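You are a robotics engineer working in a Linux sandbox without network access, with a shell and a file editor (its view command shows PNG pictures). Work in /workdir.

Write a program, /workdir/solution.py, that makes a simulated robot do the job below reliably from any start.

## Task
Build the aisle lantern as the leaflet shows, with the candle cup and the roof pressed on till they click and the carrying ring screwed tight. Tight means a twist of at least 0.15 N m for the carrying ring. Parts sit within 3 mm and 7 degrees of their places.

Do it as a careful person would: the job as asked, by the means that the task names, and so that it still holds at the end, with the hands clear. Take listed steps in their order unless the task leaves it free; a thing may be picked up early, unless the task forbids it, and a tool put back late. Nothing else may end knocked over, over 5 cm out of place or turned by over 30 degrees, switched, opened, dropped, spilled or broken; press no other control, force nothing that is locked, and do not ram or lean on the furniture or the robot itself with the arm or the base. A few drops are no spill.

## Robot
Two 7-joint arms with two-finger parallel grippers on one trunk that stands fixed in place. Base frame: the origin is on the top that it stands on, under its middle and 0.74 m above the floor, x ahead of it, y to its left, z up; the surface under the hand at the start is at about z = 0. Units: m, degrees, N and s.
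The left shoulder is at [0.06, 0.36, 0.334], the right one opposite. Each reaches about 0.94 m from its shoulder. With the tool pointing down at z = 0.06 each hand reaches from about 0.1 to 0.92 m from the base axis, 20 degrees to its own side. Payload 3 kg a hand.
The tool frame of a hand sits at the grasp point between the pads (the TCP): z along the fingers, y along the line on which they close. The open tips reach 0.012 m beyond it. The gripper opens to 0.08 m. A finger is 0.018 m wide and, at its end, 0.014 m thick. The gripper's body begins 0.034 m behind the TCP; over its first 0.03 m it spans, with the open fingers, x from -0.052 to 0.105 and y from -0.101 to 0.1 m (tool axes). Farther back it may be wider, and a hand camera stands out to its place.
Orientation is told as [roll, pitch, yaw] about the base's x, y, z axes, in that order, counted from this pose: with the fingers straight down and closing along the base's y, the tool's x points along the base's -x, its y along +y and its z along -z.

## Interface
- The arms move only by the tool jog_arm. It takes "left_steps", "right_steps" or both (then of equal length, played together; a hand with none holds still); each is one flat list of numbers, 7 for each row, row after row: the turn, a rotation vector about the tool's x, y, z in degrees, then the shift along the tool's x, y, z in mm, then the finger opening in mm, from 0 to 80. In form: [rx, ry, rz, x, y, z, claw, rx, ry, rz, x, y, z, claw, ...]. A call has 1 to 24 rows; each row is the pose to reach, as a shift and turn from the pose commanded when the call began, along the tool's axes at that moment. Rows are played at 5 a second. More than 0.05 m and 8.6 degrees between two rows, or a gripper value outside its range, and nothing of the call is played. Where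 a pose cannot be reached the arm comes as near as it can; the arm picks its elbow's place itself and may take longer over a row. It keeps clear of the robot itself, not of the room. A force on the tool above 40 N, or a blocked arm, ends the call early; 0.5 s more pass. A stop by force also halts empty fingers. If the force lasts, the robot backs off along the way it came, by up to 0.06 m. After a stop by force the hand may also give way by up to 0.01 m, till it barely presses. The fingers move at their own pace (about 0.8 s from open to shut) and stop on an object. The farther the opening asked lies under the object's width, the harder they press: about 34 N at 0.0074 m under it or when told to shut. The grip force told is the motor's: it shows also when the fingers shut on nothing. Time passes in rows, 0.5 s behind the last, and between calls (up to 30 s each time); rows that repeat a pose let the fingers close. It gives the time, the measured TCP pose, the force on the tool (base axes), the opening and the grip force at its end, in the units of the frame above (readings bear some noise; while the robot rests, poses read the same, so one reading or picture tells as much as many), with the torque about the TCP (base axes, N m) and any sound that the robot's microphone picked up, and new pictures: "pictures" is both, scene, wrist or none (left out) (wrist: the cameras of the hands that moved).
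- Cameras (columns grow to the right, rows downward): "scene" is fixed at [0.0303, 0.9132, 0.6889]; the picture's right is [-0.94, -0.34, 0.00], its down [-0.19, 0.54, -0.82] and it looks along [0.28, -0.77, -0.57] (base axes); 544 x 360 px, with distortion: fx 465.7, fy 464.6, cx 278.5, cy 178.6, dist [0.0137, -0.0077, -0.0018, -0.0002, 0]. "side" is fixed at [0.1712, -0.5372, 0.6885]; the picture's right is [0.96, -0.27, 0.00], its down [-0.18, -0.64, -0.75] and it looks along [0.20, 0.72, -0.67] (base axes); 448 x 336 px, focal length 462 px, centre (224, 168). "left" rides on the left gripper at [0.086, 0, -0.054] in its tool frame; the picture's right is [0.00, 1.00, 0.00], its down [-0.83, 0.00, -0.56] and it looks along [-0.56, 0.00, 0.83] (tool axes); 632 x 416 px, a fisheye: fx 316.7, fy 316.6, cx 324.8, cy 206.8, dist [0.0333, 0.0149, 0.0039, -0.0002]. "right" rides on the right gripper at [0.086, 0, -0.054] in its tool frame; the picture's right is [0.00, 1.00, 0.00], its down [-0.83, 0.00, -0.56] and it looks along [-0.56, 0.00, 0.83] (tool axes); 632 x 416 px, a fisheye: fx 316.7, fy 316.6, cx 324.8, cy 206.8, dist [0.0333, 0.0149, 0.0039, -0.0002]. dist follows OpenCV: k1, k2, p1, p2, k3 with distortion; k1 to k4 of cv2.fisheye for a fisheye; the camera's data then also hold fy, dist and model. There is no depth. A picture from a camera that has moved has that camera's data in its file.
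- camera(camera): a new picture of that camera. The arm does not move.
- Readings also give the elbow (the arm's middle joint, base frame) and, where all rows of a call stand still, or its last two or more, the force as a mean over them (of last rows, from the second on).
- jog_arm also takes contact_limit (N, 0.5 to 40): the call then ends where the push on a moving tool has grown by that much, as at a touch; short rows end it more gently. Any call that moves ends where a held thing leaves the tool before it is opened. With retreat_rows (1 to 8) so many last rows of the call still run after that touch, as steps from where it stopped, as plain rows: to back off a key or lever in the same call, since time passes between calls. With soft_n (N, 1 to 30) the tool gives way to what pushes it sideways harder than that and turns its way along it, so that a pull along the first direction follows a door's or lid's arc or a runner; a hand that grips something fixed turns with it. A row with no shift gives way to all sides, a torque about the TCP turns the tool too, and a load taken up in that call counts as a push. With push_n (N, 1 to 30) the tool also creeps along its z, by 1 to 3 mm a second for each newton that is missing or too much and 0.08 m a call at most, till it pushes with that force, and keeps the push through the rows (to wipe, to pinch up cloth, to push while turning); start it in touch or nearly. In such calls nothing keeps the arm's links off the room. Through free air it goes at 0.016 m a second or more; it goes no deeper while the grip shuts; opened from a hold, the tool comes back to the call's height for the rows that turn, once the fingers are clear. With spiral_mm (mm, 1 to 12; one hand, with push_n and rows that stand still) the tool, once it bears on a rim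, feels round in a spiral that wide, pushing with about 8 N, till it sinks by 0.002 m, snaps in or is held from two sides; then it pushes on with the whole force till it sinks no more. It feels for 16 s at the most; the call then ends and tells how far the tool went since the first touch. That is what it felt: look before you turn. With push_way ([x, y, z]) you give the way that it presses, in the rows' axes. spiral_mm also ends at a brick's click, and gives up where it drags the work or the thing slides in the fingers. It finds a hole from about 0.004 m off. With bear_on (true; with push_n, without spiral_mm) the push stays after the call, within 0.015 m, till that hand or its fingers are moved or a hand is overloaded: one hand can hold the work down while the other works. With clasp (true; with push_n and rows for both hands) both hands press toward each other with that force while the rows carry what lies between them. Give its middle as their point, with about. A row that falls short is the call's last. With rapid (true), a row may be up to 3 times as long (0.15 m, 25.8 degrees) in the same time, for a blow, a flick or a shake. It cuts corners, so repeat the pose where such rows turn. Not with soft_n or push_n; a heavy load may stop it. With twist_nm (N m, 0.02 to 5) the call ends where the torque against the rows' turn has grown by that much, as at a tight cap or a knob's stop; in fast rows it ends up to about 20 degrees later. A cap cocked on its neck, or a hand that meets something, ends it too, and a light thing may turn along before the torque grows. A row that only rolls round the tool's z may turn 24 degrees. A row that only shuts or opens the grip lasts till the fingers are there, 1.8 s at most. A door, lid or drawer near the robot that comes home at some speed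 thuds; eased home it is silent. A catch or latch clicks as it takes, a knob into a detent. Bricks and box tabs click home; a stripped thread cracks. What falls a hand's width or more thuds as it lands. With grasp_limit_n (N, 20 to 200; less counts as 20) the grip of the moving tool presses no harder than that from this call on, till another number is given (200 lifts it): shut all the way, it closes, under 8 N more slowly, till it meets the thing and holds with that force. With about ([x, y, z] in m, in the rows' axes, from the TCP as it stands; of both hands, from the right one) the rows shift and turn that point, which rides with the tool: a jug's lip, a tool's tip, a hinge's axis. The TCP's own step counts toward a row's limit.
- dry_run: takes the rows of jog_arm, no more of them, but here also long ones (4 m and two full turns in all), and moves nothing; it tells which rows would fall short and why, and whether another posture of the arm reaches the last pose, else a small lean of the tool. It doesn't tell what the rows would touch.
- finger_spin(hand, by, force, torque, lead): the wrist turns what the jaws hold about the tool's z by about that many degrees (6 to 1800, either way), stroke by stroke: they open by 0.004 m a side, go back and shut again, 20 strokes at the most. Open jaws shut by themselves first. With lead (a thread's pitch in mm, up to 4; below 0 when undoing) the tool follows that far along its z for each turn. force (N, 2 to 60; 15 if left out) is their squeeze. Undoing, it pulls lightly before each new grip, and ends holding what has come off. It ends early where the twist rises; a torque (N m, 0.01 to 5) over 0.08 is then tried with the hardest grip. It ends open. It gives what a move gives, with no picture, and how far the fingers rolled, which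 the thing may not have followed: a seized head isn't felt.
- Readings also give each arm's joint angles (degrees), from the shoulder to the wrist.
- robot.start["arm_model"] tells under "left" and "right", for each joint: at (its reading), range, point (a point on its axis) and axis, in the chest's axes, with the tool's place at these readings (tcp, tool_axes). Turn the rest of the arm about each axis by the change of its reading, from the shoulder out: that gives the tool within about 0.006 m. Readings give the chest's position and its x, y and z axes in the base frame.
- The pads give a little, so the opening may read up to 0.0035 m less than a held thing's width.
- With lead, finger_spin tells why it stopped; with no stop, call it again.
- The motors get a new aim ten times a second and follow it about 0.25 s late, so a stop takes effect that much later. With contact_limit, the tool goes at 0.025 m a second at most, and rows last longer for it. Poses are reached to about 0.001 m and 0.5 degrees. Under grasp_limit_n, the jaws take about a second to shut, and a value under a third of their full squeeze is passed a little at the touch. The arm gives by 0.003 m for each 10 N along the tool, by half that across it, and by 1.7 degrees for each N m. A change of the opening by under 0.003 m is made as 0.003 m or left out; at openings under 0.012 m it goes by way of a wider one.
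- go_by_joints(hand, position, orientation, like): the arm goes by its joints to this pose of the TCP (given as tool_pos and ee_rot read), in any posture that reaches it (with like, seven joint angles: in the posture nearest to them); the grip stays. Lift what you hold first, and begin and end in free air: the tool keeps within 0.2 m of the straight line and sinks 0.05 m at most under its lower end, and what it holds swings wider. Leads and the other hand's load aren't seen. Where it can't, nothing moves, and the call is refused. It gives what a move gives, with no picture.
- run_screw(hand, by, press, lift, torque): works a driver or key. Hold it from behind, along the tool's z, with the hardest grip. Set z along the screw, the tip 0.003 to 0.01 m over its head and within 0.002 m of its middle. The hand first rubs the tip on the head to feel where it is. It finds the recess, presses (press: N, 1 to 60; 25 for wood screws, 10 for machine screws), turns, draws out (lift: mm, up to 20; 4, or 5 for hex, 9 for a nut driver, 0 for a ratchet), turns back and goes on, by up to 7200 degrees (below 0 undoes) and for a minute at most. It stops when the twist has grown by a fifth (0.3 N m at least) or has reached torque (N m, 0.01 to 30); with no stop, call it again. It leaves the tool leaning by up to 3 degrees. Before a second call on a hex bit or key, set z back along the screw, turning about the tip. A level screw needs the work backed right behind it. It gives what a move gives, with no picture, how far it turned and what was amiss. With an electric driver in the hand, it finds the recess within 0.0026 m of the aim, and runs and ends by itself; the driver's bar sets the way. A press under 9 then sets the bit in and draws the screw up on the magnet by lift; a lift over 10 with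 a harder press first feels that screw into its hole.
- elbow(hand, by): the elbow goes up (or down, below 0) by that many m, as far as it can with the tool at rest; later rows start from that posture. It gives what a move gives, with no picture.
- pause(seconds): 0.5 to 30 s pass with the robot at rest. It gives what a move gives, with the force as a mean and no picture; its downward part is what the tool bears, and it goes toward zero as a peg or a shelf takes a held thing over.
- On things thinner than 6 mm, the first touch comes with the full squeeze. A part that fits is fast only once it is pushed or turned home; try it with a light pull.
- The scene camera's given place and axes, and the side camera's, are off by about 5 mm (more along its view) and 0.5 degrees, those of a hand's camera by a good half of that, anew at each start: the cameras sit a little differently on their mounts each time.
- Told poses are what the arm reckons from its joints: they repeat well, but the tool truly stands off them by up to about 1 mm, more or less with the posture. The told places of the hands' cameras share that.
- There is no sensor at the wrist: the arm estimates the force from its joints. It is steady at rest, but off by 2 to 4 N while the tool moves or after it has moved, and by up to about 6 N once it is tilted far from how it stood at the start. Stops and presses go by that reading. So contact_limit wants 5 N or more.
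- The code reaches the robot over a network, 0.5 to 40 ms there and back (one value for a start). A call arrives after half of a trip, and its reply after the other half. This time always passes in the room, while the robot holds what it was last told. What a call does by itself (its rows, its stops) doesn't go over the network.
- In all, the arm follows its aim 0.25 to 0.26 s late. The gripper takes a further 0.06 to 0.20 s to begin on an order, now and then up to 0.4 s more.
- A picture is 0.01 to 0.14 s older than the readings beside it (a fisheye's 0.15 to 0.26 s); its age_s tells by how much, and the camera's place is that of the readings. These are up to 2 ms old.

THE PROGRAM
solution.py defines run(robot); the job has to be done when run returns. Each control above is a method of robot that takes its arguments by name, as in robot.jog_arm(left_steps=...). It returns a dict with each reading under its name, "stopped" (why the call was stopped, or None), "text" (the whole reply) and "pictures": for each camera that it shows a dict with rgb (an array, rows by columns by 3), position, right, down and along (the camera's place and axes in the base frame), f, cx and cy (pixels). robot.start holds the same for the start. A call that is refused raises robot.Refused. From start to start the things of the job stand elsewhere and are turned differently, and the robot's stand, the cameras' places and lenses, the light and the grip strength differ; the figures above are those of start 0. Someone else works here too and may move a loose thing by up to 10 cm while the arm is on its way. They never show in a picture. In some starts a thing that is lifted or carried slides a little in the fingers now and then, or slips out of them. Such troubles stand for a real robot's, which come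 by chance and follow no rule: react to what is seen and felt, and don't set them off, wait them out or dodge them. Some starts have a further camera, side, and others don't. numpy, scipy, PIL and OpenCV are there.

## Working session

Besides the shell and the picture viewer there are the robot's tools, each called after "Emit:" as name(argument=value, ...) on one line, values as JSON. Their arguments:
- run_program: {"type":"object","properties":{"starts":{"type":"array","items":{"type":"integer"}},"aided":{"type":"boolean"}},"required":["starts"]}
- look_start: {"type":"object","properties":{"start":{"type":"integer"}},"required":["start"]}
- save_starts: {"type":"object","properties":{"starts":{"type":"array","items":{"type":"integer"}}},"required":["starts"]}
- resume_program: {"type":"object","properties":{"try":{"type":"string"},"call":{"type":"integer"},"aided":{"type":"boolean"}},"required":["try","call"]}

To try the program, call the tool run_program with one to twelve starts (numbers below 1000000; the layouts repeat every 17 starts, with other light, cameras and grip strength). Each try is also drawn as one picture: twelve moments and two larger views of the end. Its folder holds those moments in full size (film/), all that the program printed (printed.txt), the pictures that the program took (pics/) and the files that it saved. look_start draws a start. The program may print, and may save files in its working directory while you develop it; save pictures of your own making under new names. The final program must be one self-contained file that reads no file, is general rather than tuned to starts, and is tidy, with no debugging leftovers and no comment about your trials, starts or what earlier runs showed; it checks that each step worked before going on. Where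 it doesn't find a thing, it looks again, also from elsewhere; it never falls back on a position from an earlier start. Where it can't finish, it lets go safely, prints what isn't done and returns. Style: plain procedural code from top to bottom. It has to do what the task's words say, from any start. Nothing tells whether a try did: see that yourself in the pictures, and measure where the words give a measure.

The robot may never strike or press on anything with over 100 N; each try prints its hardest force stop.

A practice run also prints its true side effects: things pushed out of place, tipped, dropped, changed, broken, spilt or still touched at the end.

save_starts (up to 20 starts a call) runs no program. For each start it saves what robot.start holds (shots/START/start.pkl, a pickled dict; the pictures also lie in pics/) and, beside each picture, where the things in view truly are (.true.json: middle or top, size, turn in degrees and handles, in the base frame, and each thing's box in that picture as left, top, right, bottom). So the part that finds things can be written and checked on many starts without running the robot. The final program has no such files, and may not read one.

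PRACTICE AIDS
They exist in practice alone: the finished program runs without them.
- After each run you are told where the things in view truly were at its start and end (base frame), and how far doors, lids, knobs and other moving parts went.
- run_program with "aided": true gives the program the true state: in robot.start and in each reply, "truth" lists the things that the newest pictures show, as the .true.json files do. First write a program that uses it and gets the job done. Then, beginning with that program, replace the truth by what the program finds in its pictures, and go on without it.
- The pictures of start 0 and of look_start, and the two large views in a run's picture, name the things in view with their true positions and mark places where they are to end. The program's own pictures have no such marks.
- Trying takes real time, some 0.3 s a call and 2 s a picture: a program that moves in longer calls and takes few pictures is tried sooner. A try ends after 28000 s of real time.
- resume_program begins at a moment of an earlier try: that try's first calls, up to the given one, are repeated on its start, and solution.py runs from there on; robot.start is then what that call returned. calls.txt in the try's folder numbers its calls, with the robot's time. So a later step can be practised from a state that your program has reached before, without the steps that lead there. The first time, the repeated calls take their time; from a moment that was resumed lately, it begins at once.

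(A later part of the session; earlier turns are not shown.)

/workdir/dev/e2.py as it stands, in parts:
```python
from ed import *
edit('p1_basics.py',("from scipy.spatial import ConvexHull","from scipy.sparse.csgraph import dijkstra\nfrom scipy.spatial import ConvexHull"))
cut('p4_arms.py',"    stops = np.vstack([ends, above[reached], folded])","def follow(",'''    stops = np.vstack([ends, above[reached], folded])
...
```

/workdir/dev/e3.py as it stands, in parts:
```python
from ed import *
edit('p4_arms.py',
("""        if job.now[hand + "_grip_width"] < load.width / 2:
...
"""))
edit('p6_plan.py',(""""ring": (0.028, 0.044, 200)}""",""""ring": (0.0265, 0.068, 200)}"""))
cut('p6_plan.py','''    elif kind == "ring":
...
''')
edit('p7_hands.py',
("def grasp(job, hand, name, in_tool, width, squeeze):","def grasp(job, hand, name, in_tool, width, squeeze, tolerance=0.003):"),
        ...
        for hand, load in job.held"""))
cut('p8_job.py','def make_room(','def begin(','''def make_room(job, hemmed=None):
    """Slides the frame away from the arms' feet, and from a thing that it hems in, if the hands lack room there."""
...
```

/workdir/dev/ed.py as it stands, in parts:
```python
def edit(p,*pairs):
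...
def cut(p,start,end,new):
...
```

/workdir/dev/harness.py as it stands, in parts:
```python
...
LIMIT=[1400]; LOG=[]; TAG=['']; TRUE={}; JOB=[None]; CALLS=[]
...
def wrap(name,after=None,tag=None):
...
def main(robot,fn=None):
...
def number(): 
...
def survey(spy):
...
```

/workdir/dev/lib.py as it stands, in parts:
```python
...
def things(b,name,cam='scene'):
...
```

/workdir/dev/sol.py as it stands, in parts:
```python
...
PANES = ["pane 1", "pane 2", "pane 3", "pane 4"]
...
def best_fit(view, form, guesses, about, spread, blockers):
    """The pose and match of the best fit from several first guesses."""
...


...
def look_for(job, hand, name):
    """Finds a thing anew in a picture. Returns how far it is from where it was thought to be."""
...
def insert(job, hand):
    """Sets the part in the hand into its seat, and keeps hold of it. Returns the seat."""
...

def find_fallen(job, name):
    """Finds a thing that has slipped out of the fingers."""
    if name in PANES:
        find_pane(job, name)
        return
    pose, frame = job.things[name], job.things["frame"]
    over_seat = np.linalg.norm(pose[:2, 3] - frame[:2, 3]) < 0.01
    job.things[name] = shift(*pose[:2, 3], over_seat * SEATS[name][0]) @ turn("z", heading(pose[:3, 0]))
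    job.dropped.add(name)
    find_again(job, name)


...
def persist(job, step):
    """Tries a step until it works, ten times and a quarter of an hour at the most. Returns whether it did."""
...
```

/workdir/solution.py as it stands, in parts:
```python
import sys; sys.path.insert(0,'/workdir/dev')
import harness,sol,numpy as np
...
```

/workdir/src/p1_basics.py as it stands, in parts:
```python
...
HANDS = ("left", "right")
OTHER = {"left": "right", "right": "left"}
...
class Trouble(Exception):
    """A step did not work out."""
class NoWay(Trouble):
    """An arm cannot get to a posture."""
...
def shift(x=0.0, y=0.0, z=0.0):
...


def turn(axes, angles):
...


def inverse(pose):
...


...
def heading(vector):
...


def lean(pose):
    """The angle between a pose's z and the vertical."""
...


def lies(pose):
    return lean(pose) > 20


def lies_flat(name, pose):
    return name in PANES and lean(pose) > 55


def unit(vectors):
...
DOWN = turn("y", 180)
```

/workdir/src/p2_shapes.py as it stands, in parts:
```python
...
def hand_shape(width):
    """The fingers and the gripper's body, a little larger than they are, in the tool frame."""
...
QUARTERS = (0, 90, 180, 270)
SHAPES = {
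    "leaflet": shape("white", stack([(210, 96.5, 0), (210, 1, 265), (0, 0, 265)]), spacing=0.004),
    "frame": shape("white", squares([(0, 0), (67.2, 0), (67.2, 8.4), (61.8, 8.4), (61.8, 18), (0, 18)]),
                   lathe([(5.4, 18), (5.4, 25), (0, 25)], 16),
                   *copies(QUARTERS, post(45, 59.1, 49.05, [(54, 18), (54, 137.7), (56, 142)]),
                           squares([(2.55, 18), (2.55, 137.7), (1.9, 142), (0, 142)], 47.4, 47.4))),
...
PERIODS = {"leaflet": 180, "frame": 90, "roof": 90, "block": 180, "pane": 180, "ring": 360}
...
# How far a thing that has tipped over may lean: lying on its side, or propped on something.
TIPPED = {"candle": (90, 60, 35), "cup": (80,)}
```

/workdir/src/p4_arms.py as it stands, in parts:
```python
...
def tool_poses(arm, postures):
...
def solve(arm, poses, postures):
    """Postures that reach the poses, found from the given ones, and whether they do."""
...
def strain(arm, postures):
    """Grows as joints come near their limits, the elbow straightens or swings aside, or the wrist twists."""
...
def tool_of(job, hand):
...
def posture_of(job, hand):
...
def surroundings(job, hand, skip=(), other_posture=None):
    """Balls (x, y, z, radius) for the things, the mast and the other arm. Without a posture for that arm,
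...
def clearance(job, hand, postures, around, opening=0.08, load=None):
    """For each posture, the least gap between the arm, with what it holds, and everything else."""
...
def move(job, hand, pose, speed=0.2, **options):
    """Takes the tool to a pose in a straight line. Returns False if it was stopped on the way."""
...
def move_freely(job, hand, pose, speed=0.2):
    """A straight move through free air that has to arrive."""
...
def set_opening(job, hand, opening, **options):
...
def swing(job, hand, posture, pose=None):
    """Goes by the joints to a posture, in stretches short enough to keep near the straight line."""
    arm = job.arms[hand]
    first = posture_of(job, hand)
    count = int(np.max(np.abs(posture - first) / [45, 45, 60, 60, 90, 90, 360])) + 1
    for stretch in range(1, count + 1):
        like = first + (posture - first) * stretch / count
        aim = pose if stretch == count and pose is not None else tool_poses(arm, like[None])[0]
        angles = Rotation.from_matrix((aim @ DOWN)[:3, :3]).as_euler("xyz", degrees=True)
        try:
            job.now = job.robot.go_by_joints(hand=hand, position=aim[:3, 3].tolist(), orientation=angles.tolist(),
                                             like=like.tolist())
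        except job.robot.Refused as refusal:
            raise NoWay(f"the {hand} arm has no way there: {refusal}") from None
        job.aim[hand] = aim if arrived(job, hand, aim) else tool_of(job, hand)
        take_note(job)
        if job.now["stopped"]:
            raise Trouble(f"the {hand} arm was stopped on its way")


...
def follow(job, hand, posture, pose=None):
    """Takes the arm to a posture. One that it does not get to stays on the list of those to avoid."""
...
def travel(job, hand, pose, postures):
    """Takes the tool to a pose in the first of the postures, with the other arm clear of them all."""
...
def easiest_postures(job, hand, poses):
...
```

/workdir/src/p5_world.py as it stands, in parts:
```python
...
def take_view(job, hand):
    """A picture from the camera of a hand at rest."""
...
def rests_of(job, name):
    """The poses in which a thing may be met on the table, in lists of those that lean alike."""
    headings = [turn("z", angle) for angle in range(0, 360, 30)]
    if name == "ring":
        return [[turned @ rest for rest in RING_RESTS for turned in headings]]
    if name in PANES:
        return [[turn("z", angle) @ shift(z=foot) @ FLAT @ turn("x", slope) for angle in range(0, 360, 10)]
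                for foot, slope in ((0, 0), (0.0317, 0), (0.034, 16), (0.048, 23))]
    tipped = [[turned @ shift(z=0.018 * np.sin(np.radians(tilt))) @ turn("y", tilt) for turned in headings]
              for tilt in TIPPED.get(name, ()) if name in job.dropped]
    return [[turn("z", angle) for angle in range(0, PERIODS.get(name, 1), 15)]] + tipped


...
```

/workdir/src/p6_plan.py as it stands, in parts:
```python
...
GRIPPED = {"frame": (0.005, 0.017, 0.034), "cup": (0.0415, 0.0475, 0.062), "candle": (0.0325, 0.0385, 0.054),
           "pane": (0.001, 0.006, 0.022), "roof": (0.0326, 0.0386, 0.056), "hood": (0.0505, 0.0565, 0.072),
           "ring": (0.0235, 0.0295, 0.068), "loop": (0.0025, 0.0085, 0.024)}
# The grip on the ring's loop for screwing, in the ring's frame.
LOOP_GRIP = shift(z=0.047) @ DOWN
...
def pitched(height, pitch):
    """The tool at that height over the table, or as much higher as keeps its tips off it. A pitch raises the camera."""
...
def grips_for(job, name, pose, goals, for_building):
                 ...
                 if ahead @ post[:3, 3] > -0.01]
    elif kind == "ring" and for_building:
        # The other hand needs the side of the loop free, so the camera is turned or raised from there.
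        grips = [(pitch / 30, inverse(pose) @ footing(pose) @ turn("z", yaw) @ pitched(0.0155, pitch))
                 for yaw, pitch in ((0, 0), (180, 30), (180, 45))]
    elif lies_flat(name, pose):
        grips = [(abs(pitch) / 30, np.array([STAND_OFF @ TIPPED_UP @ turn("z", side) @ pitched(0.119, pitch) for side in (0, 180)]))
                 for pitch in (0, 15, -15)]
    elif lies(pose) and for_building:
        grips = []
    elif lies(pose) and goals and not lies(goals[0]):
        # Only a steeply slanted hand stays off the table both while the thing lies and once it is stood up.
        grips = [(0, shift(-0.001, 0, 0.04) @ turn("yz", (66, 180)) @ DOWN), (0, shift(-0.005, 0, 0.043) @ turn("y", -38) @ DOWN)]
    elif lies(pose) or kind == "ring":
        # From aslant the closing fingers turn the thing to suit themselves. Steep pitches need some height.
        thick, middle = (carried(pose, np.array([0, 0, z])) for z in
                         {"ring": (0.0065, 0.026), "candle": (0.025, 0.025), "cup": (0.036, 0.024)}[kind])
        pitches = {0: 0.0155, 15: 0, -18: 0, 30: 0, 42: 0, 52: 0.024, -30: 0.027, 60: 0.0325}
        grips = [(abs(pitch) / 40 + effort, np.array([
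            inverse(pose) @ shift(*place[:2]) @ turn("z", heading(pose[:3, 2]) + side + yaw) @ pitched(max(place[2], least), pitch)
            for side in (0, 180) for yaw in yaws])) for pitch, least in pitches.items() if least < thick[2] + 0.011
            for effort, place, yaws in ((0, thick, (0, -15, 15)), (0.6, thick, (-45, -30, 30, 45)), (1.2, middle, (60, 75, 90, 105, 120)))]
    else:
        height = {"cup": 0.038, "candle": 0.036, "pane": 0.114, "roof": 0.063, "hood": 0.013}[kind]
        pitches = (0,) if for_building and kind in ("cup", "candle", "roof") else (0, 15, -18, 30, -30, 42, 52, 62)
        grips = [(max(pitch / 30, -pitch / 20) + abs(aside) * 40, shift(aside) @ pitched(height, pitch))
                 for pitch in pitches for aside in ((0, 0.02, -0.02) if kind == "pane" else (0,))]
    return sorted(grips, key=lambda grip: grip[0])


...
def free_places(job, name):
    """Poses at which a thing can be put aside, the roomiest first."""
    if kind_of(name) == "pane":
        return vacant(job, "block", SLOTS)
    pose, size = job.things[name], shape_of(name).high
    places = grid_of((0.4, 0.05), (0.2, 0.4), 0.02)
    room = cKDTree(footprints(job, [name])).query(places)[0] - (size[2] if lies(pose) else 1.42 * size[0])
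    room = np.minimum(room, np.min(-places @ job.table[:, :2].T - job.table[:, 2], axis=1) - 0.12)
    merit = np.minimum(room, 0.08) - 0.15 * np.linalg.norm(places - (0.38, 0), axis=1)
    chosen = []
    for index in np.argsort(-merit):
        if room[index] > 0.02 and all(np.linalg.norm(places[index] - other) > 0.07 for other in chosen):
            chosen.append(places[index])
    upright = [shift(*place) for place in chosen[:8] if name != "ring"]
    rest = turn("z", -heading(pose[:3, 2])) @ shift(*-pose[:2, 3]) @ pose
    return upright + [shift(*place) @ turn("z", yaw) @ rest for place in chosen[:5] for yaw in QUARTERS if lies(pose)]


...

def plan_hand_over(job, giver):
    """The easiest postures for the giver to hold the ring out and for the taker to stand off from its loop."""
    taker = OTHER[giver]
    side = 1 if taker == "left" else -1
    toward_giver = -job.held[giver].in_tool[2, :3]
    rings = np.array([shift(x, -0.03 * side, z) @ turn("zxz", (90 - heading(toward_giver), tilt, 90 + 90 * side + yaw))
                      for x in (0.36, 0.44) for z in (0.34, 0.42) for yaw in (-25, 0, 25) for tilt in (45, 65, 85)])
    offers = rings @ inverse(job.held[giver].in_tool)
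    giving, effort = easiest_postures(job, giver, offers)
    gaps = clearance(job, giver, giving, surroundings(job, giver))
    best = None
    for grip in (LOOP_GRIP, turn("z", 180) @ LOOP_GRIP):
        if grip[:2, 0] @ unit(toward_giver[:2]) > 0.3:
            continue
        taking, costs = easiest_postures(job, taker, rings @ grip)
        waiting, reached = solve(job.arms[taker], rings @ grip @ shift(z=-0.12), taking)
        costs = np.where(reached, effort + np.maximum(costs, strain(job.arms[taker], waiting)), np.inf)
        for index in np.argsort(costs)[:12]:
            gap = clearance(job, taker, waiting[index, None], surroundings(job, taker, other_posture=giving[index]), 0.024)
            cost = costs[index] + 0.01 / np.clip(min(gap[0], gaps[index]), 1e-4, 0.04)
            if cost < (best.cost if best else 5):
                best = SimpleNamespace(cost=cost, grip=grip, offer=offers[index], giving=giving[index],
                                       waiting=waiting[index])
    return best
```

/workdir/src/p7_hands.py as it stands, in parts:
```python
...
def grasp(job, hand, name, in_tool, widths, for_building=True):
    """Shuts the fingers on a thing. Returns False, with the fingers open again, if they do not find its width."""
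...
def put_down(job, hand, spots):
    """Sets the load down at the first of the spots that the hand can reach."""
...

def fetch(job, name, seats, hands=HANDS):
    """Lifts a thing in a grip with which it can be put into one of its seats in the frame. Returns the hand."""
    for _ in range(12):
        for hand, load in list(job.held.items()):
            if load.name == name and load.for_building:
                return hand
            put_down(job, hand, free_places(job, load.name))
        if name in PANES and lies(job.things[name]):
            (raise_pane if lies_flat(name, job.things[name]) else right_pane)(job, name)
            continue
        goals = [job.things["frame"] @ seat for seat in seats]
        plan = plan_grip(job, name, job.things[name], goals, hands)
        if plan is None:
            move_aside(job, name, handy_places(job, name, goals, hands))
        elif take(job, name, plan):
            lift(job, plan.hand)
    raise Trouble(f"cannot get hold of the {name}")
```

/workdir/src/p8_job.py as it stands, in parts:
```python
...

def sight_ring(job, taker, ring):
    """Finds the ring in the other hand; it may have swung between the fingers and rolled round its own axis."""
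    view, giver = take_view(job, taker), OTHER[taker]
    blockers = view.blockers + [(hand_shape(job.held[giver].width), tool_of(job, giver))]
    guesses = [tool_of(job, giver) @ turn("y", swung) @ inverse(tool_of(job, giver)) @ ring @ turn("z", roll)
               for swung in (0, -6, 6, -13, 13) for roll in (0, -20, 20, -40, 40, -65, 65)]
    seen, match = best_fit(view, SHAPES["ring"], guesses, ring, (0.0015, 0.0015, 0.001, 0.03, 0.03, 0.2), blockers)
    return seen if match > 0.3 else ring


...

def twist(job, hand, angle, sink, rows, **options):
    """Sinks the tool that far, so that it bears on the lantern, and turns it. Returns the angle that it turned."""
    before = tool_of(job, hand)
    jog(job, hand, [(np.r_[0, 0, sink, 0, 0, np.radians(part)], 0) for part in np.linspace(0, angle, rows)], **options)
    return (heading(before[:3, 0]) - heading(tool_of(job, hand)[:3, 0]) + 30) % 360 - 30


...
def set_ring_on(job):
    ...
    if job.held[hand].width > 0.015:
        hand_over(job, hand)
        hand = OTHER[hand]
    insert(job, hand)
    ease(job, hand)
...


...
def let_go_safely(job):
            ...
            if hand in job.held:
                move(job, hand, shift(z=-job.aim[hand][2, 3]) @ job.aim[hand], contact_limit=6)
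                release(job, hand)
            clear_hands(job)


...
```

Emit:
run_program(starts=[118])

```text
start 118: the program ran to its end; ended at 100 s after 65 calls; force stops 0; side effects: lantern cup is still touched; picture: runs/038_start118/film.png
truly, at the start (base frame, m): lantern frame middle [0.188, 0.159, 0.072], turned -74.0 degrees; votive candle middle [0.355, 0.361, 0.026], turned 22.0 degrees; lantern pane middle [0.315, -0.085, 0.07], turned -61.0 degrees; lantern pane middle [0.276, -0.106, 0.07], turned -61.0 degrees; lantern pane middle [0.23, -0.131, 0.07], turned -61.0 degrees; lantern pane middle [0.191, -0.152, 0.07], turned -61.0 degrees; chimney hood middle [0.288, 0.319, 0.006], turned 94.0 degrees; candle cup middle [0.338, 0.115, 0.024], turned -36.0 degrees; lantern roof middle [0.552, 0.359, 0.046], turned -137.0 degrees; carrying ring middle [0.115, -0.038, 0.01], turned 179.0 degrees; leaflet middle [0.708, 0.212, 0.133], turned -135.0 degrees; pane block middle [0.253, -0.119, 0.016], turned -151.0 degrees
truly, at the end (base frame, m): lantern frame middle [0.188, 0.159, 0.072], turned -74.0 degrees; votive candle middle [0.355, 0.361, 0.026], turned 22.0 degrees; lantern pane middle [0.315, -0.085, 0.07], turned -61.0 degrees; lantern pane middle [0.276, -0.106, 0.07], turned -61.0 degrees; lantern pane middle [0.23, -0.131, 0.07], turned -61.0 degrees; lantern pane middle [0.191, -0.152, 0.07], turned -61.0 degrees; chimney hood middle [0.288, 0.319, 0.006], turned 94.0 degrees; candle cup middle [0.373, 0.032, 0.249], turned 142.0 degrees; lantern roof middle [0.552, 0.359, 0.046], turned -137.0 degrees; carrying ring middle [0.115, -0.038, 0.01], turned 179.0 degrees; pane block middle [0.253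, -0.119, 0.016], turned -151.0 degrees; leaflet middle [0.708, 0.212, 0.133], turned -135.0 degrees
```

```bash
cd /workdir; grep -v "refused\]" runs/038_start118/trace.txt | cut -c1-200
```

```text
  #8 look r cup moved 1.6 
  #9 look r cup moved 0.5 
to start
   ok [   9.   -9.   49.  139.  -11.   64. -134.] [-1.  0.  1.  0.  0. -0.  0.] 4.5 None
at [   8.   -9.   50.  139.  -11.   64. -134.] 1
   NO [ -33.    7.  102.  123.  -21.   80. -197.] it found no way there; nothing moved
   ok [ -12.3   -1.    75.8  131.   -16.    72.  -165.5] [ 3. -0. -3.  0.  0. -0.  0.] 1.5 None
   ok [ -33.    7.  102.  123.  -21.   80. -197.] [ 4.  3. -3. -0. -2.  1.  2.] 1.4 None
at [ -29.   10.   99.  123.  -24.   81. -195.] 1.0
to start
   NO [  45.   -9.    4.  145. -100.   -6.  -53.] it found no way there; nothing moved
   NO [   8.2    0.5   51.3  133.8  -61.8   37.6 -123.8] it found no way there; nothing moved
   ok [ -10.3    5.2   74.9  128.3  -42.6   59.3 -159.3] [ 0. -0. -1.  0.  0. -0. -0.] 1.8 None
   ok [   8.2    0.5   51.3  133.8  -61.8   37.6 -123.8] [-5.  0.  5.  0. -0.  0.  0.] 1.6 None
   ok [ 26.6  -4.2  27.7 139.4 -80.9  15.8 -88.4] [-6. -0.  6.  0.  1. -0. -0.] 1.6 None
   ok [  45.   -9.    4.  145. -100.   -6.  -53.] [-2. -0.  2.  0.  2. -0. -2.] 1.7 None
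at [ 43.  -9.   6. 145. -98.  -6. -55.] 1.0
   NO [  60.  -28.    0.  150. -161.  -30.    5.] it found no way there; nothing moved
   ok [  51.4  -18.5    3.   147.7 -129.3  -18.2  -25.2] [-2. -0.  1.  1.  3. -0. -4.] 1.4 None
   ok [  60.  -28.    0.  150. -161.  -30.    5.] [-0.  0. -0.  0.  1.  0. -1.] 1.5 None
at [  60.  -28.   -0.  150. -160.  -30.    4.] 1.0
to start
   ok [  60.  -28.    0.  150. -161.  -30.    5.] [-0. -0. -0.  0.  1.  0. -1.] 0.7 None
at [  60.  -28.   -0.  150. -160.  -30.    4.] 1
   NO [  45.   -9.    4.  145. -100.   -6.  -53.] it found no way there; nothing moved
   ok [  52.4  -18.6    1.8  147.6 -130.1  -18.   -24.7] [-1. -0.  0.  0.  2.  0. -2.] 1.5 None
   ok [  45.   -9.    4.  145. -100.   -6.  -53.] [-1.  0.  2. -0. -1.  0.  1.] 1.3 None
at [  44.   -9.    6.  145. -101.   -6.  -52.] 1.0
to start
   NO [  42.  -10.    6.  150. -158.  -22.  -43.] it found no way there; nothing moved
   ok [  42.8   -9.4    5.8  147.4 -129.4  -13.9  -47.4] [-1.  0.  0.  0.  2.  0. -2.] 1.4 None
   ok [  42.  -10.    6.  150. -158.  -22.  -43.] [-3. -0.  3.  0.  2.  0. -2.] 1.4 None
at [  39.  -10.    9.  150. -156.  -22.  -45.] 1.0
   NO [ 53.  -9.  -8. 148. -90.   9. -83.] it found no way there; nothing moved
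   ok [  45.9   -9.6    0.3  149.2 -123.2   -6.5  -64. ] [-2.  0.  1.  0.  2. -0. -2.] 1.5 None
   ok [ 53.  -9.  -8. 148. -90.   9. -83.] [-3.  0.  3. -0. -0. -0.  1.] 1.5 None
at [ 50.  -9.  -5. 148. -90.   9. -82.] 1.0
END calls 58 pics 10 sim 99.9 real 141 cpu 10
```

```bash
cd /workdir; cat runs/*/trace.txt runs/*/printed.txt 2>/dev/null | grep -o "the [a-z]* *[0-9]* *slipped out" | sed 's/ [0-9]//' | sort | uniq -c; grep -h "left the tool" runs/*/trace.txt | sed 's/.*t[0-9]* //' | cut -c1-50 | sed 's/(.*//' | sed 's/pane [0-9]/pane/' | sort | uniq -c; for d in runs/0*_start*; do cat $d/trace.txt $d/printed.txt 2>/dev/null | grep -q -E "the (cup|hood|candle) slipped" && echo $d $(cat $d/trace.txt $d/printed.txt 2>/dev/null | grep -E "slipped|Not done|built|put down|sought" | cut -c1-40 | tr '\n' ';'); done | cut -c1-250
```

```text
      2 the candle slipped out
      2 the cup slipped out
      1 the hood slipped out
     23 the pane slipped out
      7 the ring slipped out
      7 the roof slipped out
     16 the tool; the commanded pose is now the ']
      1 the tool; the commanded pose is now the measured '
     21 the tool; the commanded pose is now the']
runs/024_start19 Trouble: the hood slipped out of the fin;put down;
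runs/024_start26 put down;Trouble: the candle slipped out of the f;put down;
runs/024_start27 Trouble: the cup slipped out of the fing;put down;Trouble: the roof slipped out of the fin;put down;
runs/028_start92 candle: the candle slipped out of the fi;The lantern is built.;
runs/035_start116 cup: the cup slipped out of the fingers;cup: the cup was not where the fingers s;cup: the cup was not where the fingers s;cup: the cup was not where the fingers s;Not done: cup, candle, clearing, pane 1,;
```

```bash
cd /workdir; cp -r src src_bak_0730; cd dev; cat ed.py; cat > e_tmp.py <<'E'
from ed import *
edit('p1_basics.py',('''def lies(pose):
    return lean(pose) > 20
''','''def lies(pose):
    return 20 < lean(pose) < 160


def upside_down(pose):
    return lean(pose) >= 160
'''))
edit('p2_shapes.py',('''TIPPED = {"candle": (90, 60, 35), "cup": (80,)}
''','''TIPPED = {"candle": (90, 60, 35), "cup": (80,)}
# The poses of the things that can come to rest upside down.
HEADSTANDS = {name: shift(z=SHAPES[name].high[2]) @ DOWN for name in ("cup", "hood")}
'''))
edit('p4_arms.py',('''    """Goes by the joints to a posture, in stretches short enough to keep near the straight line."""
    arm = job.arms[hand]
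    first = posture_of(job, hand)
    count = int(np.max(np.abs(posture - first) / [45, 45, 60, 60, 90, 90, 360])) + 1
    for stretch in range(1, count + 1):
        like = first + (posture - first) * stretch / count
        aim = pose if stretch == count and pose is not None else tool_poses(arm, like[None])[0]
''','''    """Goes by the joints to a posture, in stretches short enough to keep near the straight line, and in still
    shorter ones if the robot refuses those."""
    arm = job.arms[hand]
    first = posture_of(job, hand)
    done, count = 0, int(np.max(np.abs(posture - first) / [45, 45, 60, 60, 90, 90, 360])) + 1
    while done < count:
        like = first + (posture - first) * (done + 1) / count
        aim = pose if done + 1 == count and pose is not None else tool_poses(arm, like[None])[0]
'''),('''            raise NoWay(f"the {hand} arm has no way there: {refusal}") from None
''','''            if np.max(np.abs(posture - first)) < 15 * count:
                raise NoWay(f"the {hand} arm has no way there: {refusal}") from None
            done, count = 2 * done, 2 * count
            continue
        done += 1
'''))
edit('p5_world.py',('''    tipped = [[turned @ shift(z=0.018 * np.sin(np.radians(tilt))) @ turn("y", tilt) for turned in headings]
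              for tilt in TIPPED.get(name, ()) if name in job.dropped]
    return [[turn("z", angle) for angle in range(0, PERIODS.get(name, 1), 15)]] + tipped
''','''    rests = [[turn("z", angle) for angle in range(0, PERIODS.get(name, 1), 15)]]
    if name in job.dropped:
        rests += [[turned @ shift(z=0.018 * np.sin(np.radians(tilt))) @ turn("y", tilt) for turned in headings]
                  for tilt in TIPPED.get(name, ())]
        rests += [[HEADSTANDS[name]]] if name in HEADSTANDS else []
    return rests
'''))
edit('p6_plan.py',('''# The grip on the ring's loop''','''# How far over its foot a thing that stands is gripped.
GRIP_HEIGHTS = {"cup": 0.038, "candle": 0.036, "pane": 0.114, "roof": 0.063, "hood": 0.013}
# The grip on the ring's loop'''),
('''    elif lies(pose) and for_building:
''','''    elif upside_down(pose):
        grips = [(abs(pitch) / 30, inverse(HEADSTANDS[name]) @ pitched(0.022 if name == "cup" else 0.013, pitch))
                 for pitch in (0, 15, -18, 30)]
    elif lies(pose) and for_building:
'''),
('''        height = {"cup": 0.038, "candle": 0.036, "pane": 0.114, "roof": 0.063, "hood": 0.013}[kind]
''',''),
('shift(aside) @ pitched(height, pitch))','shift(aside) @ pitched(GRIP_HEIGHTS[kind], pitch))'),
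('''    upright = [shift(*place) for place in chosen[:8] if name != "ring"]
''','''    if upside_down(pose):
        return [shift(*place) @ HEADSTANDS[name] for place in chosen[:8]]
    upright = [shift(*place) for place in chosen[:8] if name != "ring"]
'''))
cut('p6_plan.py','def plan_hand_over',None,'''def plan_hand_over(job, giver):
    """The easiest postures for the giver to hold its load out and for the taker to stand off from the load's top."""
    taker, load = OTHER[giver], job.held[giver]
    side = 1 if taker == "left" else -1
    toward_giver = -load.in_tool[2, :3]
    if load.name == "ring":
        rolls, tilts = [90 - heading(toward_giver)], (45, 65, 85)
        grips = [grip for grip in (LOOP_GRIP, turn("z", 180) @ LOOP_GRIP) if grip[:2, 0] @ unit(toward_giver[:2]) < 0.3]
    else:
        # The hands face each other, with their fingers crossed.
        rolls, tilts = QUARTERS, (80, 100)
        grips = [turn("z", heading(load.in_tool[1]) + yaw) @ pitched(GRIP_HEIGHTS[load.name], 0) for yaw in (0, 180)]
    poses = np.array([shift(x, -0.03 * side, z) @ turn("zxz", (roll, tilt, 90 + 90 * side + yaw))
                      for x in (0.36, 0.44) for z in (0.34, 0.42) for yaw in (-25, 0, 25) for tilt in tilts for roll in rolls])
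    offers = poses @ inverse(load.in_tool)
    giving, effort = easiest_postures(job, giver, offers)
    gaps = clearance(job, giver, giving, surroundings(job, giver))
    best = None
    for grip in grips:
        taking, costs = easiest_postures(job, taker, poses @ grip)
        waiting, reached = solve(job.arms[taker], poses @ grip @ shift(z=-0.12), taking)
        costs = np.where(reached, effort + np.maximum(costs, strain(job.arms[taker], waiting)), np.inf)
        for index in np.argsort(costs)[:12]:
            gap = clearance(job, taker, waiting[index, None], surroundings(job, taker, other_posture=giving[index]), 0.024)
            cost = costs[index] + 0.01 / np.clip(min(gap[0], gaps[index]), 1e-4, 0.04)
            if cost < (best.cost if best else 5):
                best = SimpleNamespace(cost=cost, grip=grip, offer=offers[index], giving=giving[index],
                                       waiting=waiting[index])
    return best
''')
cut('p8_job.py','def sight_ring','def twist','')
edit('p7_hands.py',('''def fetch(job, name, seats, hands=HANDS):
    """Lifts a thing in a grip with which it can be put into one of its seats in the frame. Returns the hand."""
''','''def sight_offer(job, taker, pose):
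    """Finds the load of the other hand; it may have swung between the fingers, and the ring rolled round its axis."""
    view, giver = take_view(job, taker), OTHER[taker]
    load, tool = job.held[giver], tool_of(job, giver)
    blockers = view.blockers + [(hand_shape(load.width), tool)]
    guesses = [tool @ turn("y", swung) @ inverse(tool) @ pose @ turn("z", roll) for swung in (0, -6, 6, -13, 13)
               for roll in ((0, -20, 20, -40, 40, -65, 65) if load.name == "ring" else (0,))]
    seen, match = best_fit(view, SHAPES[load.name], guesses, pose, (0.0015, 0.0015, 0.001, 0.03, 0.03, 0.2), blockers)
    return seen if match > 0.3 else pose


def hand_over(job, giver):
    """Passes the load to the other hand, which takes it by its top. Returns that hand."""
    taker, name = OTHER[giver], job.held[giver].name
    widths = GRIPPED["loop" if name == "ring" else name]
    plan = plan_hand_over(job, giver)
    if plan is None:
        put_down(job, giver, free_places(job, name))
        raise Trouble(f"the {name} cannot be handed over with this grip")
    set_opening(job, taker, widths[2])
    travel(job, giver, plan.offer, plan.giving[None])
    follow(job, taker, plan.waiting)
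    pose = tool_of(job, giver) @ job.held[giver].in_tool
    for stand_off in (0.045, 0.025):
        pose = sight_offer(job, taker, pose)
        move_freely(job, taker, pose @ plan.grip @ shift(z=-stand_off))
    taken = move(job, taker, pose @ plan.grip, contact_limit=8) and grasp(job, taker, name, inverse(plan.grip), widths)
    if taken:
        if upside_down(job.things[name]):
            job.things[name] = shift(*job.things[name][:2, 3])
        set_opening(job, giver, job.held.pop(giver).opening)
    move(job, taker, pose @ plan.grip @ shift(z=-0.12), 0.1)
    if not taken:
        raise Trouble(f"the other hand missed the {name}")
    return taker


def fetch(job, name, seats, hands=HANDS):
    """Lifts a thing in a grip with which it can be put into one of its seats in the frame. Returns the hand."""
'''),('''                return hand
            put_down''','''                return hand_over(job, hand) if upside_down(job.things[name]) else hand
            put_down'''),
('''        goals = [job.things["frame"] @ seat for seat in seats]
''','''        goals = [job.things["frame"] @ seat for seat in seats if not upside_down(job.things[name])]
'''))
edit('p8_job.py',('''        hand_over(job, hand)
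        hand = OTHER[hand]
''','''        hand = hand_over(job, hand)
'''),('''                move(job, hand, shift(z=-job.aim[hand][2, 3]) @ job.aim[hand], contact_limit=6)
''','''                move(job, hand, shift(z=-job.aim[hand][2, 3]) @ job.aim[hand], contact_limit=6)
                job.held[hand].opening = job.held[hand].width + 0.008
'''))
E
python3 e_tmp.py; sed -i "s/sight_ring/sight_offer/" harness.py; grep -ln sight_ring *.py; python3 build.py
```

```text
def edit(p,*pairs):
    p='/workdir/src/'+p; s=open(p).read()
    for a,b in pairs:
        assert s.count(a)==1,(p,s.count(a),a[:70])
        s=s.replace(a,b)
    open(p,'w').write(s)
def cut(p,start,end,new):
    p='/workdir/src/'+p; s=open(p).read(); i=s.index(start); j=s.index(end,i) if end else len(s)
    open(p,'w').write(s[:i]+new+s[j:])
e_tmp.py
sol.py
2111 lines
```

```bash
cd /workdir/dev; cat > x_invert.py <<'E'
import sys; sys.path.insert(0,'/workdir/dev')
import harness,sol,numpy as np
from sol import *
def flip(job,name,rng):
    hand=sol.fetch(job,name,[]); sol.take_view(job,hand)
    load=job.held[hand]; load.in_tool=load.in_tool@HEADSTANDS[name]
    keep=sol.GRIP_HEIGHTS[name],sol.sight_offer,sol.measure_load
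    sol.GRIP_HEIGHTS[name]=0.022 if name=='cup' else 0.013; sol.sight_offer=lambda j,t,p:p; sol.measure_load=lambda v,l:1
    try:
        hand=sol.hand_over(job,hand)
        spots=sol.free_places(job,name); rng.shuffle(spots)
        sol.put_down(job,hand,spots)
    finally: sol.GRIP_HEIGHTS[name],sol.sight_offer,sol.measure_load=keep
    job.things[name]=shift(0.03,0.02)@job.things[name]
    job.fallen=name; print('FLIPPED',name)
def exp(spy):
    harness.LIMIT[0]=1100
    job=harness.survey(spy); n=harness.number(); rng=np.random.default_rng(n); sol.persist(job,'frame')
    harness.wrap('find_fallen',lambda r,job,name:print('FOUND',name,round(lean(job.things[name]))))
    try: flip(job,'cup',rng)
    except Trouble as t: print('flip failed',t)
    print('CUP',sol.persist(job,'cup'))
    try: flip(job,'hood',rng)
    except Trouble as t: print('flip failed',t); return
    if n%4==0:
        for step in ["candle","clearing",*PANES,"roof","hood"]: print(step,sol.persist(job,step))
    else:
        sol.find_fallen(job,'hood'); job.fallen=None
        hand=sol.fetch(job,'hood',[]); sol.put_down(job,hand,sol.free_places(job,'hood')); sol.look_for(job,hand,'hood'); print('HOOD',lean(job.things['hood']))
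def run(robot): harness.main(robot,exp)
E
cp x_invert.py ../solution.py
```

```text
(no output)
```

Emit:
run_program(starts=[1,2,3,5,6,7])

```text
start 1: the program ran to its end; ended at 404 s after 230 calls; force stops 0; side effects: none; picture: runs/039_start1/film.png
truly, at the start (base frame, m): lantern frame middle [0.324, 0.023, 0.072], turned 5.0 degrees; votive candle middle [0.218, 0.204, 0.026], turned 6.0 degrees; lantern pane middle [0.38, -0.096, 0.07], turned 5.0 degrees; lantern pane middle [0.384, -0.14, 0.07], turned 5.0 degrees; lantern pane middle [0.388, -0.191, 0.07], turned 5.0 degrees; lantern pane middle [0.392, -0.236, 0.07], turned 5.0 degrees; chimney hood middle [0.19, -0.112, 0.006], turned 166.0 degrees; candle cup middle [0.393, 0.176, 0.024], turned 132.0 degrees; lantern roof middle [0.356, 0.386, 0.046], turned 158.0 degrees; carrying ring middle [0.49, -0.063, 0.01], turned 41.0 degrees; leaflet middle [0.618, 0.239, 0.133], turned -97.0 degrees; pane block middle [0.386, -0.166, 0.016], turned -85.0 degrees
truly, at the end (base frame, m): lantern frame middle [0.324, 0.023, 0.072], turned 5.0 degrees; votive candle middle [0.218, 0.204, 0.026], turned 6.0 degrees; lantern pane middle [0.38, -0.096, 0.07], turned 5.0 degrees; lantern pane middle [0.384, -0.14, 0.07], turned 5.0 degrees; lantern pane middle [0.388, -0.191, 0.07], turned 5.0 degrees; lantern pane middle [0.392, -0.236, 0.07], turned 5.0 degrees; chimney hood middle [0.559, -0.191, 0.006], turned -23.0 degrees; candle cup middle [0.324, 0.023, 0.042], turned 92.0 degrees; lantern roof middle [0.356, 0.386, 0.046], turned 158.0 degrees; carrying ring middle [0.49, -0.063, 0.01], turned 41.0 degrees; pane block middle [0.386, -0.166, 0.016], turned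 -85.0 degrees; leaflet middle [0.618, 0.239, 0.133], turned -97.0 degrees

start 2: the program ran to its end; ended at 376 s after 221 calls; force stops 0; side effects: none; picture: runs/039_start2/film.png
truly, at the start (base frame, m): lantern frame middle [0.267, 0.106, 0.072], turned 96.0 degrees; votive candle middle [0.214, 0.272, 0.026], turned -41.0 degrees; lantern pane middle [0.368, -0.018, 0.07], turned 11.0 degrees; lantern pane middle [0.376, -0.062, 0.07], turned 11.0 degrees; lantern pane middle [0.385, -0.112, 0.07], turned 11.0 degrees; lantern pane middle [0.394, -0.156, 0.07], turned 11.0 degrees; chimney hood middle [0.1, -0.148, 0.006], turned 169.0 degrees; candle cup middle [0.444, 0.169, 0.024], turned 180.0 degrees; lantern roof middle [0.388, 0.368, 0.046], turned 11.0 degrees; carrying ring middle [0.078, 0.142, 0.01], turned -131.0 degrees; leaflet middle [0.591, 0.45, 0.133], turned -90.0 degrees; pane block middle [0.381, -0.087, 0.016], turned -79.0 degrees
truly, at the end (base frame, m): lantern frame middle [0.267, 0.106, 0.072], turned 96.0 degrees; votive candle middle [0.214, 0.272, 0.026], turned -41.0 degrees; lantern pane middle [0.368, -0.018, 0.07], turned 11.0 degrees; lantern pane middle [0.376, -0.062, 0.07], turned 11.0 degrees; lantern pane middle [0.385, -0.112, 0.07], turned 11.0 degrees; lantern pane middle [0.394, -0.156, 0.07], turned 11.0 degrees; chimney hood middle [0.48, 0.109, 0.006], turned 72.0 degrees; candle cup middle [0.267, 0.106, 0.042], turned 139.0 degrees; lantern roof middle [0.388, 0.368, 0.046], turned 11.0 degrees; carrying ring middle [0.078, 0.142, 0.01], turned -131.0 degrees; pane block middle [0.381, -0.087, 0.016], turned -79.0 degrees; leaflet middle [0.591, 0.45, 0.133], turned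 -90.0 degrees

start 3: the program ran to its end; ended at 448 s after 257 calls; force stops 0; side effects: none; picture: runs/039_start3/film.png
truly, at the start (base frame, m): lantern frame middle [0.238, -0.099, 0.072], turned -174.0 degrees; votive candle middle [0.474, 0.051, 0.026], turned 34.0 degrees; lantern pane middle [0.552, -0.171, 0.07], turned -30.0 degrees; lantern pane middle [0.53, -0.21, 0.07], turned -30.0 degrees; lantern pane middle [0.504, -0.254, 0.07], turned -30.0 degrees; lantern pane middle [0.482, -0.293, 0.07], turned -30.0 degrees; chimney hood middle [0.334, -0.337, 0.006], turned 134.0 degrees; candle cup middle [0.21, 0.297, 0.024], turned 117.0 degrees; lantern roof middle [0.339, 0.158, 0.046], turned 113.0 degrees; carrying ring middle [0.259, -0.438, 0.01], turned 10.0 degrees; leaflet middle [0.629, 0.184, 0.133], turned -93.0 degrees; pane block middle [0.517, -0.232, 0.016], turned -120.0 degrees
truly, at the end (base frame, m): lantern frame middle [0.238, -0.099, 0.072], turned -174.0 degrees; votive candle middle [0.474, 0.051, 0.026], turned 34.0 degrees; lantern pane middle [0.552, -0.171, 0.07], turned -30.0 degrees; lantern pane middle [0.53, -0.21, 0.07], turned -30.0 degrees; lantern pane middle [0.504, -0.254, 0.07], turned -30.0 degrees; lantern pane middle [0.482, -0.293, 0.07], turned -30.0 degrees; chimney hood middle [0.42, -0.07, 0.006], turned 71.0 degrees; candle cup middle [0.238, -0.099, 0.042], turned -60.0 degrees; lantern roof middle [0.339, 0.158, 0.046], turned 113.0 degrees; carrying ring middle [0.259, -0.438, 0.01], turned 10.0 degrees; pane block middle [0.517, -0.232, 0.016], turned -120.0 degrees; leaflet middle [0.629, 0.184, 0.133], turned -93.0 degrees

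start 5: the program ran to its end; ended at 423 s after 240 calls; force stops 0; side effects: none; picture: runs/039_start5/film.png
truly, at the start (base frame, m): lantern frame middle [0.374, 0.249, 0.072], turned 87.0 degrees; votive candle middle [0.224, 0.337, 0.026], turned 73.0 degrees; lantern pane middle [0.392, 0.036, 0.07], turned 13.0 degrees; lantern pane middle [0.402, -0.007, 0.07], turned 13.0 degrees; lantern pane middle [0.413, -0.057, 0.07], turned 13.0 degrees; lantern pane middle [0.423, -0.1, 0.07], turned 13.0 degrees; chimney hood middle [0.237, 0.19, 0.006], turned -162.0 degrees; candle cup middle [0.165, 0.418, 0.024], turned 76.0 degrees; lantern roof middle [0.382, 0.431, 0.046], turned -79.0 degrees; carrying ring middle [0.208, -0.118, 0.01], turned 173.0 degrees; leaflet middle [0.584, 0.517, 0.133], turned -95.0 degrees
truly, at the end (base frame, m): lantern frame middle [0.374, 0.249, 0.072], turned 87.0 degrees; votive candle middle [0.224, 0.337, 0.026], turned 73.0 degrees; lantern pane middle [0.392, 0.036, 0.07], turned 13.0 degrees; lantern pane middle [0.402, -0.007, 0.07], turned 13.0 degrees; lantern pane middle [0.413, -0.057, 0.07], turned 13.0 degrees; lantern pane middle [0.423, -0.1, 0.07], turned 13.0 degrees; chimney hood middle [0.22, 0.03, 0.006], turned -81.0 degrees; candle cup middle [0.374, 0.249, 0.042], turned 151.0 degrees; lantern roof middle [0.382, 0.431, 0.046], turned -79.0 degrees; carrying ring middle [0.208, -0.118, 0.01], turned 173.0 degrees; pane block middle [0.407, -0.032, 0.016], turned -77.0 degrees

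start 6: the program ran to its end; ended at 310 s after 176 calls; force stops 0; side effects: none; picture: runs/039_start6/film.png
truly, at the start (base frame, m): lantern frame middle [0.139, 0.192, 0.072], turned -82.0 degrees; votive candle middle [0.162, 0.487, 0.026], turned -156.0 degrees; lantern pane middle [0.318, 0.088, 0.07], turned -2.0 degrees; lantern pane middle [0.316, 0.044, 0.07], turned -2.0 degrees; lantern pane middle [0.314, -0.007, 0.07], turned -2.0 degrees; lantern pane middle [0.313, -0.052, 0.07], turned -2.0 degrees; chimney hood middle [0.325, 0.181, 0.006], turned -46.0 degrees; candle cup middle [0.459, 0.058, 0.024], turned -173.0 degrees; lantern roof middle [0.378, 0.49, 0.046], turned -133.0 degrees; carrying ring middle [0.093, -0.1, 0.01], turned 137.0 degrees; leaflet middle [0.597, 0.477, 0.133], turned -93.0 degrees; pane block middle [0.315, 0.018, 0.016], turned -92.0 degrees
truly, at the end (base frame, m): lantern frame middle [0.175, 0.139, 0.072], turned -82.0 degrees; votive candle middle [0.162, 0.487, 0.026], turned -156.0 degrees; lantern pane middle [0.318, 0.088, 0.07], turned -2.0 degrees; lantern pane middle [0.316, 0.044, 0.07], turned -2.0 degrees; lantern pane middle [0.314, -0.007, 0.07], turned -2.0 degrees; lantern pane middle [0.313, -0.052, 0.07], turned -2.0 degrees; chimney hood middle [0.3, -0.21, 0.006], turned -90.0 degrees; candle cup middle [0.175, 0.139, 0.042], turned 8.0 degrees; lantern roof middle [0.378, 0.49, 0.046], turned -133.0 degrees; carrying ring middle [0.093, -0.1, 0.01], turned 137.0 degrees; pane block middle [0.315, 0.018, 0.016], turned -92.0 degrees

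start 7: the program ran to its end; ended at 361 s after 215 calls; force stops 0; side effects: none; picture: runs/039_start7/film.png
truly, at the start (base frame, m): lantern frame middle [0.412, 0.17, 0.072], turned 90.0 degrees; votive candle middle [0.406, 0.391, 0.026], turned -103.0 degrees; lantern pane middle [0.378, -0.005, 0.07], turned 4.0 degrees; lantern pane middle [0.381, -0.05, 0.07], turned 4.0 degrees; lantern pane middle [0.384, -0.101, 0.07], turned 4.0 degrees; lantern pane middle [0.387, -0.145, 0.07], turned 4.0 degrees; chimney hood middle [0.466, -0.244, 0.006], turned 63.0 degrees; candle cup middle [0.226, 0.107, 0.024], turned 136.0 degrees; lantern roof middle [0.267, 0.324, 0.046], turned -93.0 degrees; carrying ring middle [0.497, -0.023, 0.01], turned 74.0 degrees; leaflet middle [0.609, 0.511, 0.133], turned -78.0 degrees; pane block middle [0.383, -0.075, 0.016], turned -86.0 degrees
truly, at the end (base frame, m): lantern frame middle [0.412, 0.17, 0.072], turned 90.0 degrees; votive candle middle [0.406, 0.391, 0.026], turned -103.0 degrees; lantern pane middle [0.378, -0.005, 0.07], turned 4.0 degrees; lantern pane middle [0.381, -0.05, 0.07], turned 4.0 degrees; lantern pane middle [0.384, -0.101, 0.07], turned 4.0 degrees; lantern pane middle [0.387, -0.145, 0.07], turned 4.0 degrees; chimney hood middle [0.22, 0.05, 0.006], turned -88.0 degrees; candle cup middle [0.412, 0.17, 0.042], turned -40.0 degrees; lantern roof middle [0.267, 0.324, 0.046], turned -93.0 degrees; carrying ring middle [0.497, -0.023, 0.01], turned 74.0 degrees; pane block middle [0.383, -0.075, 0.016], turned -86.0 degrees
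```

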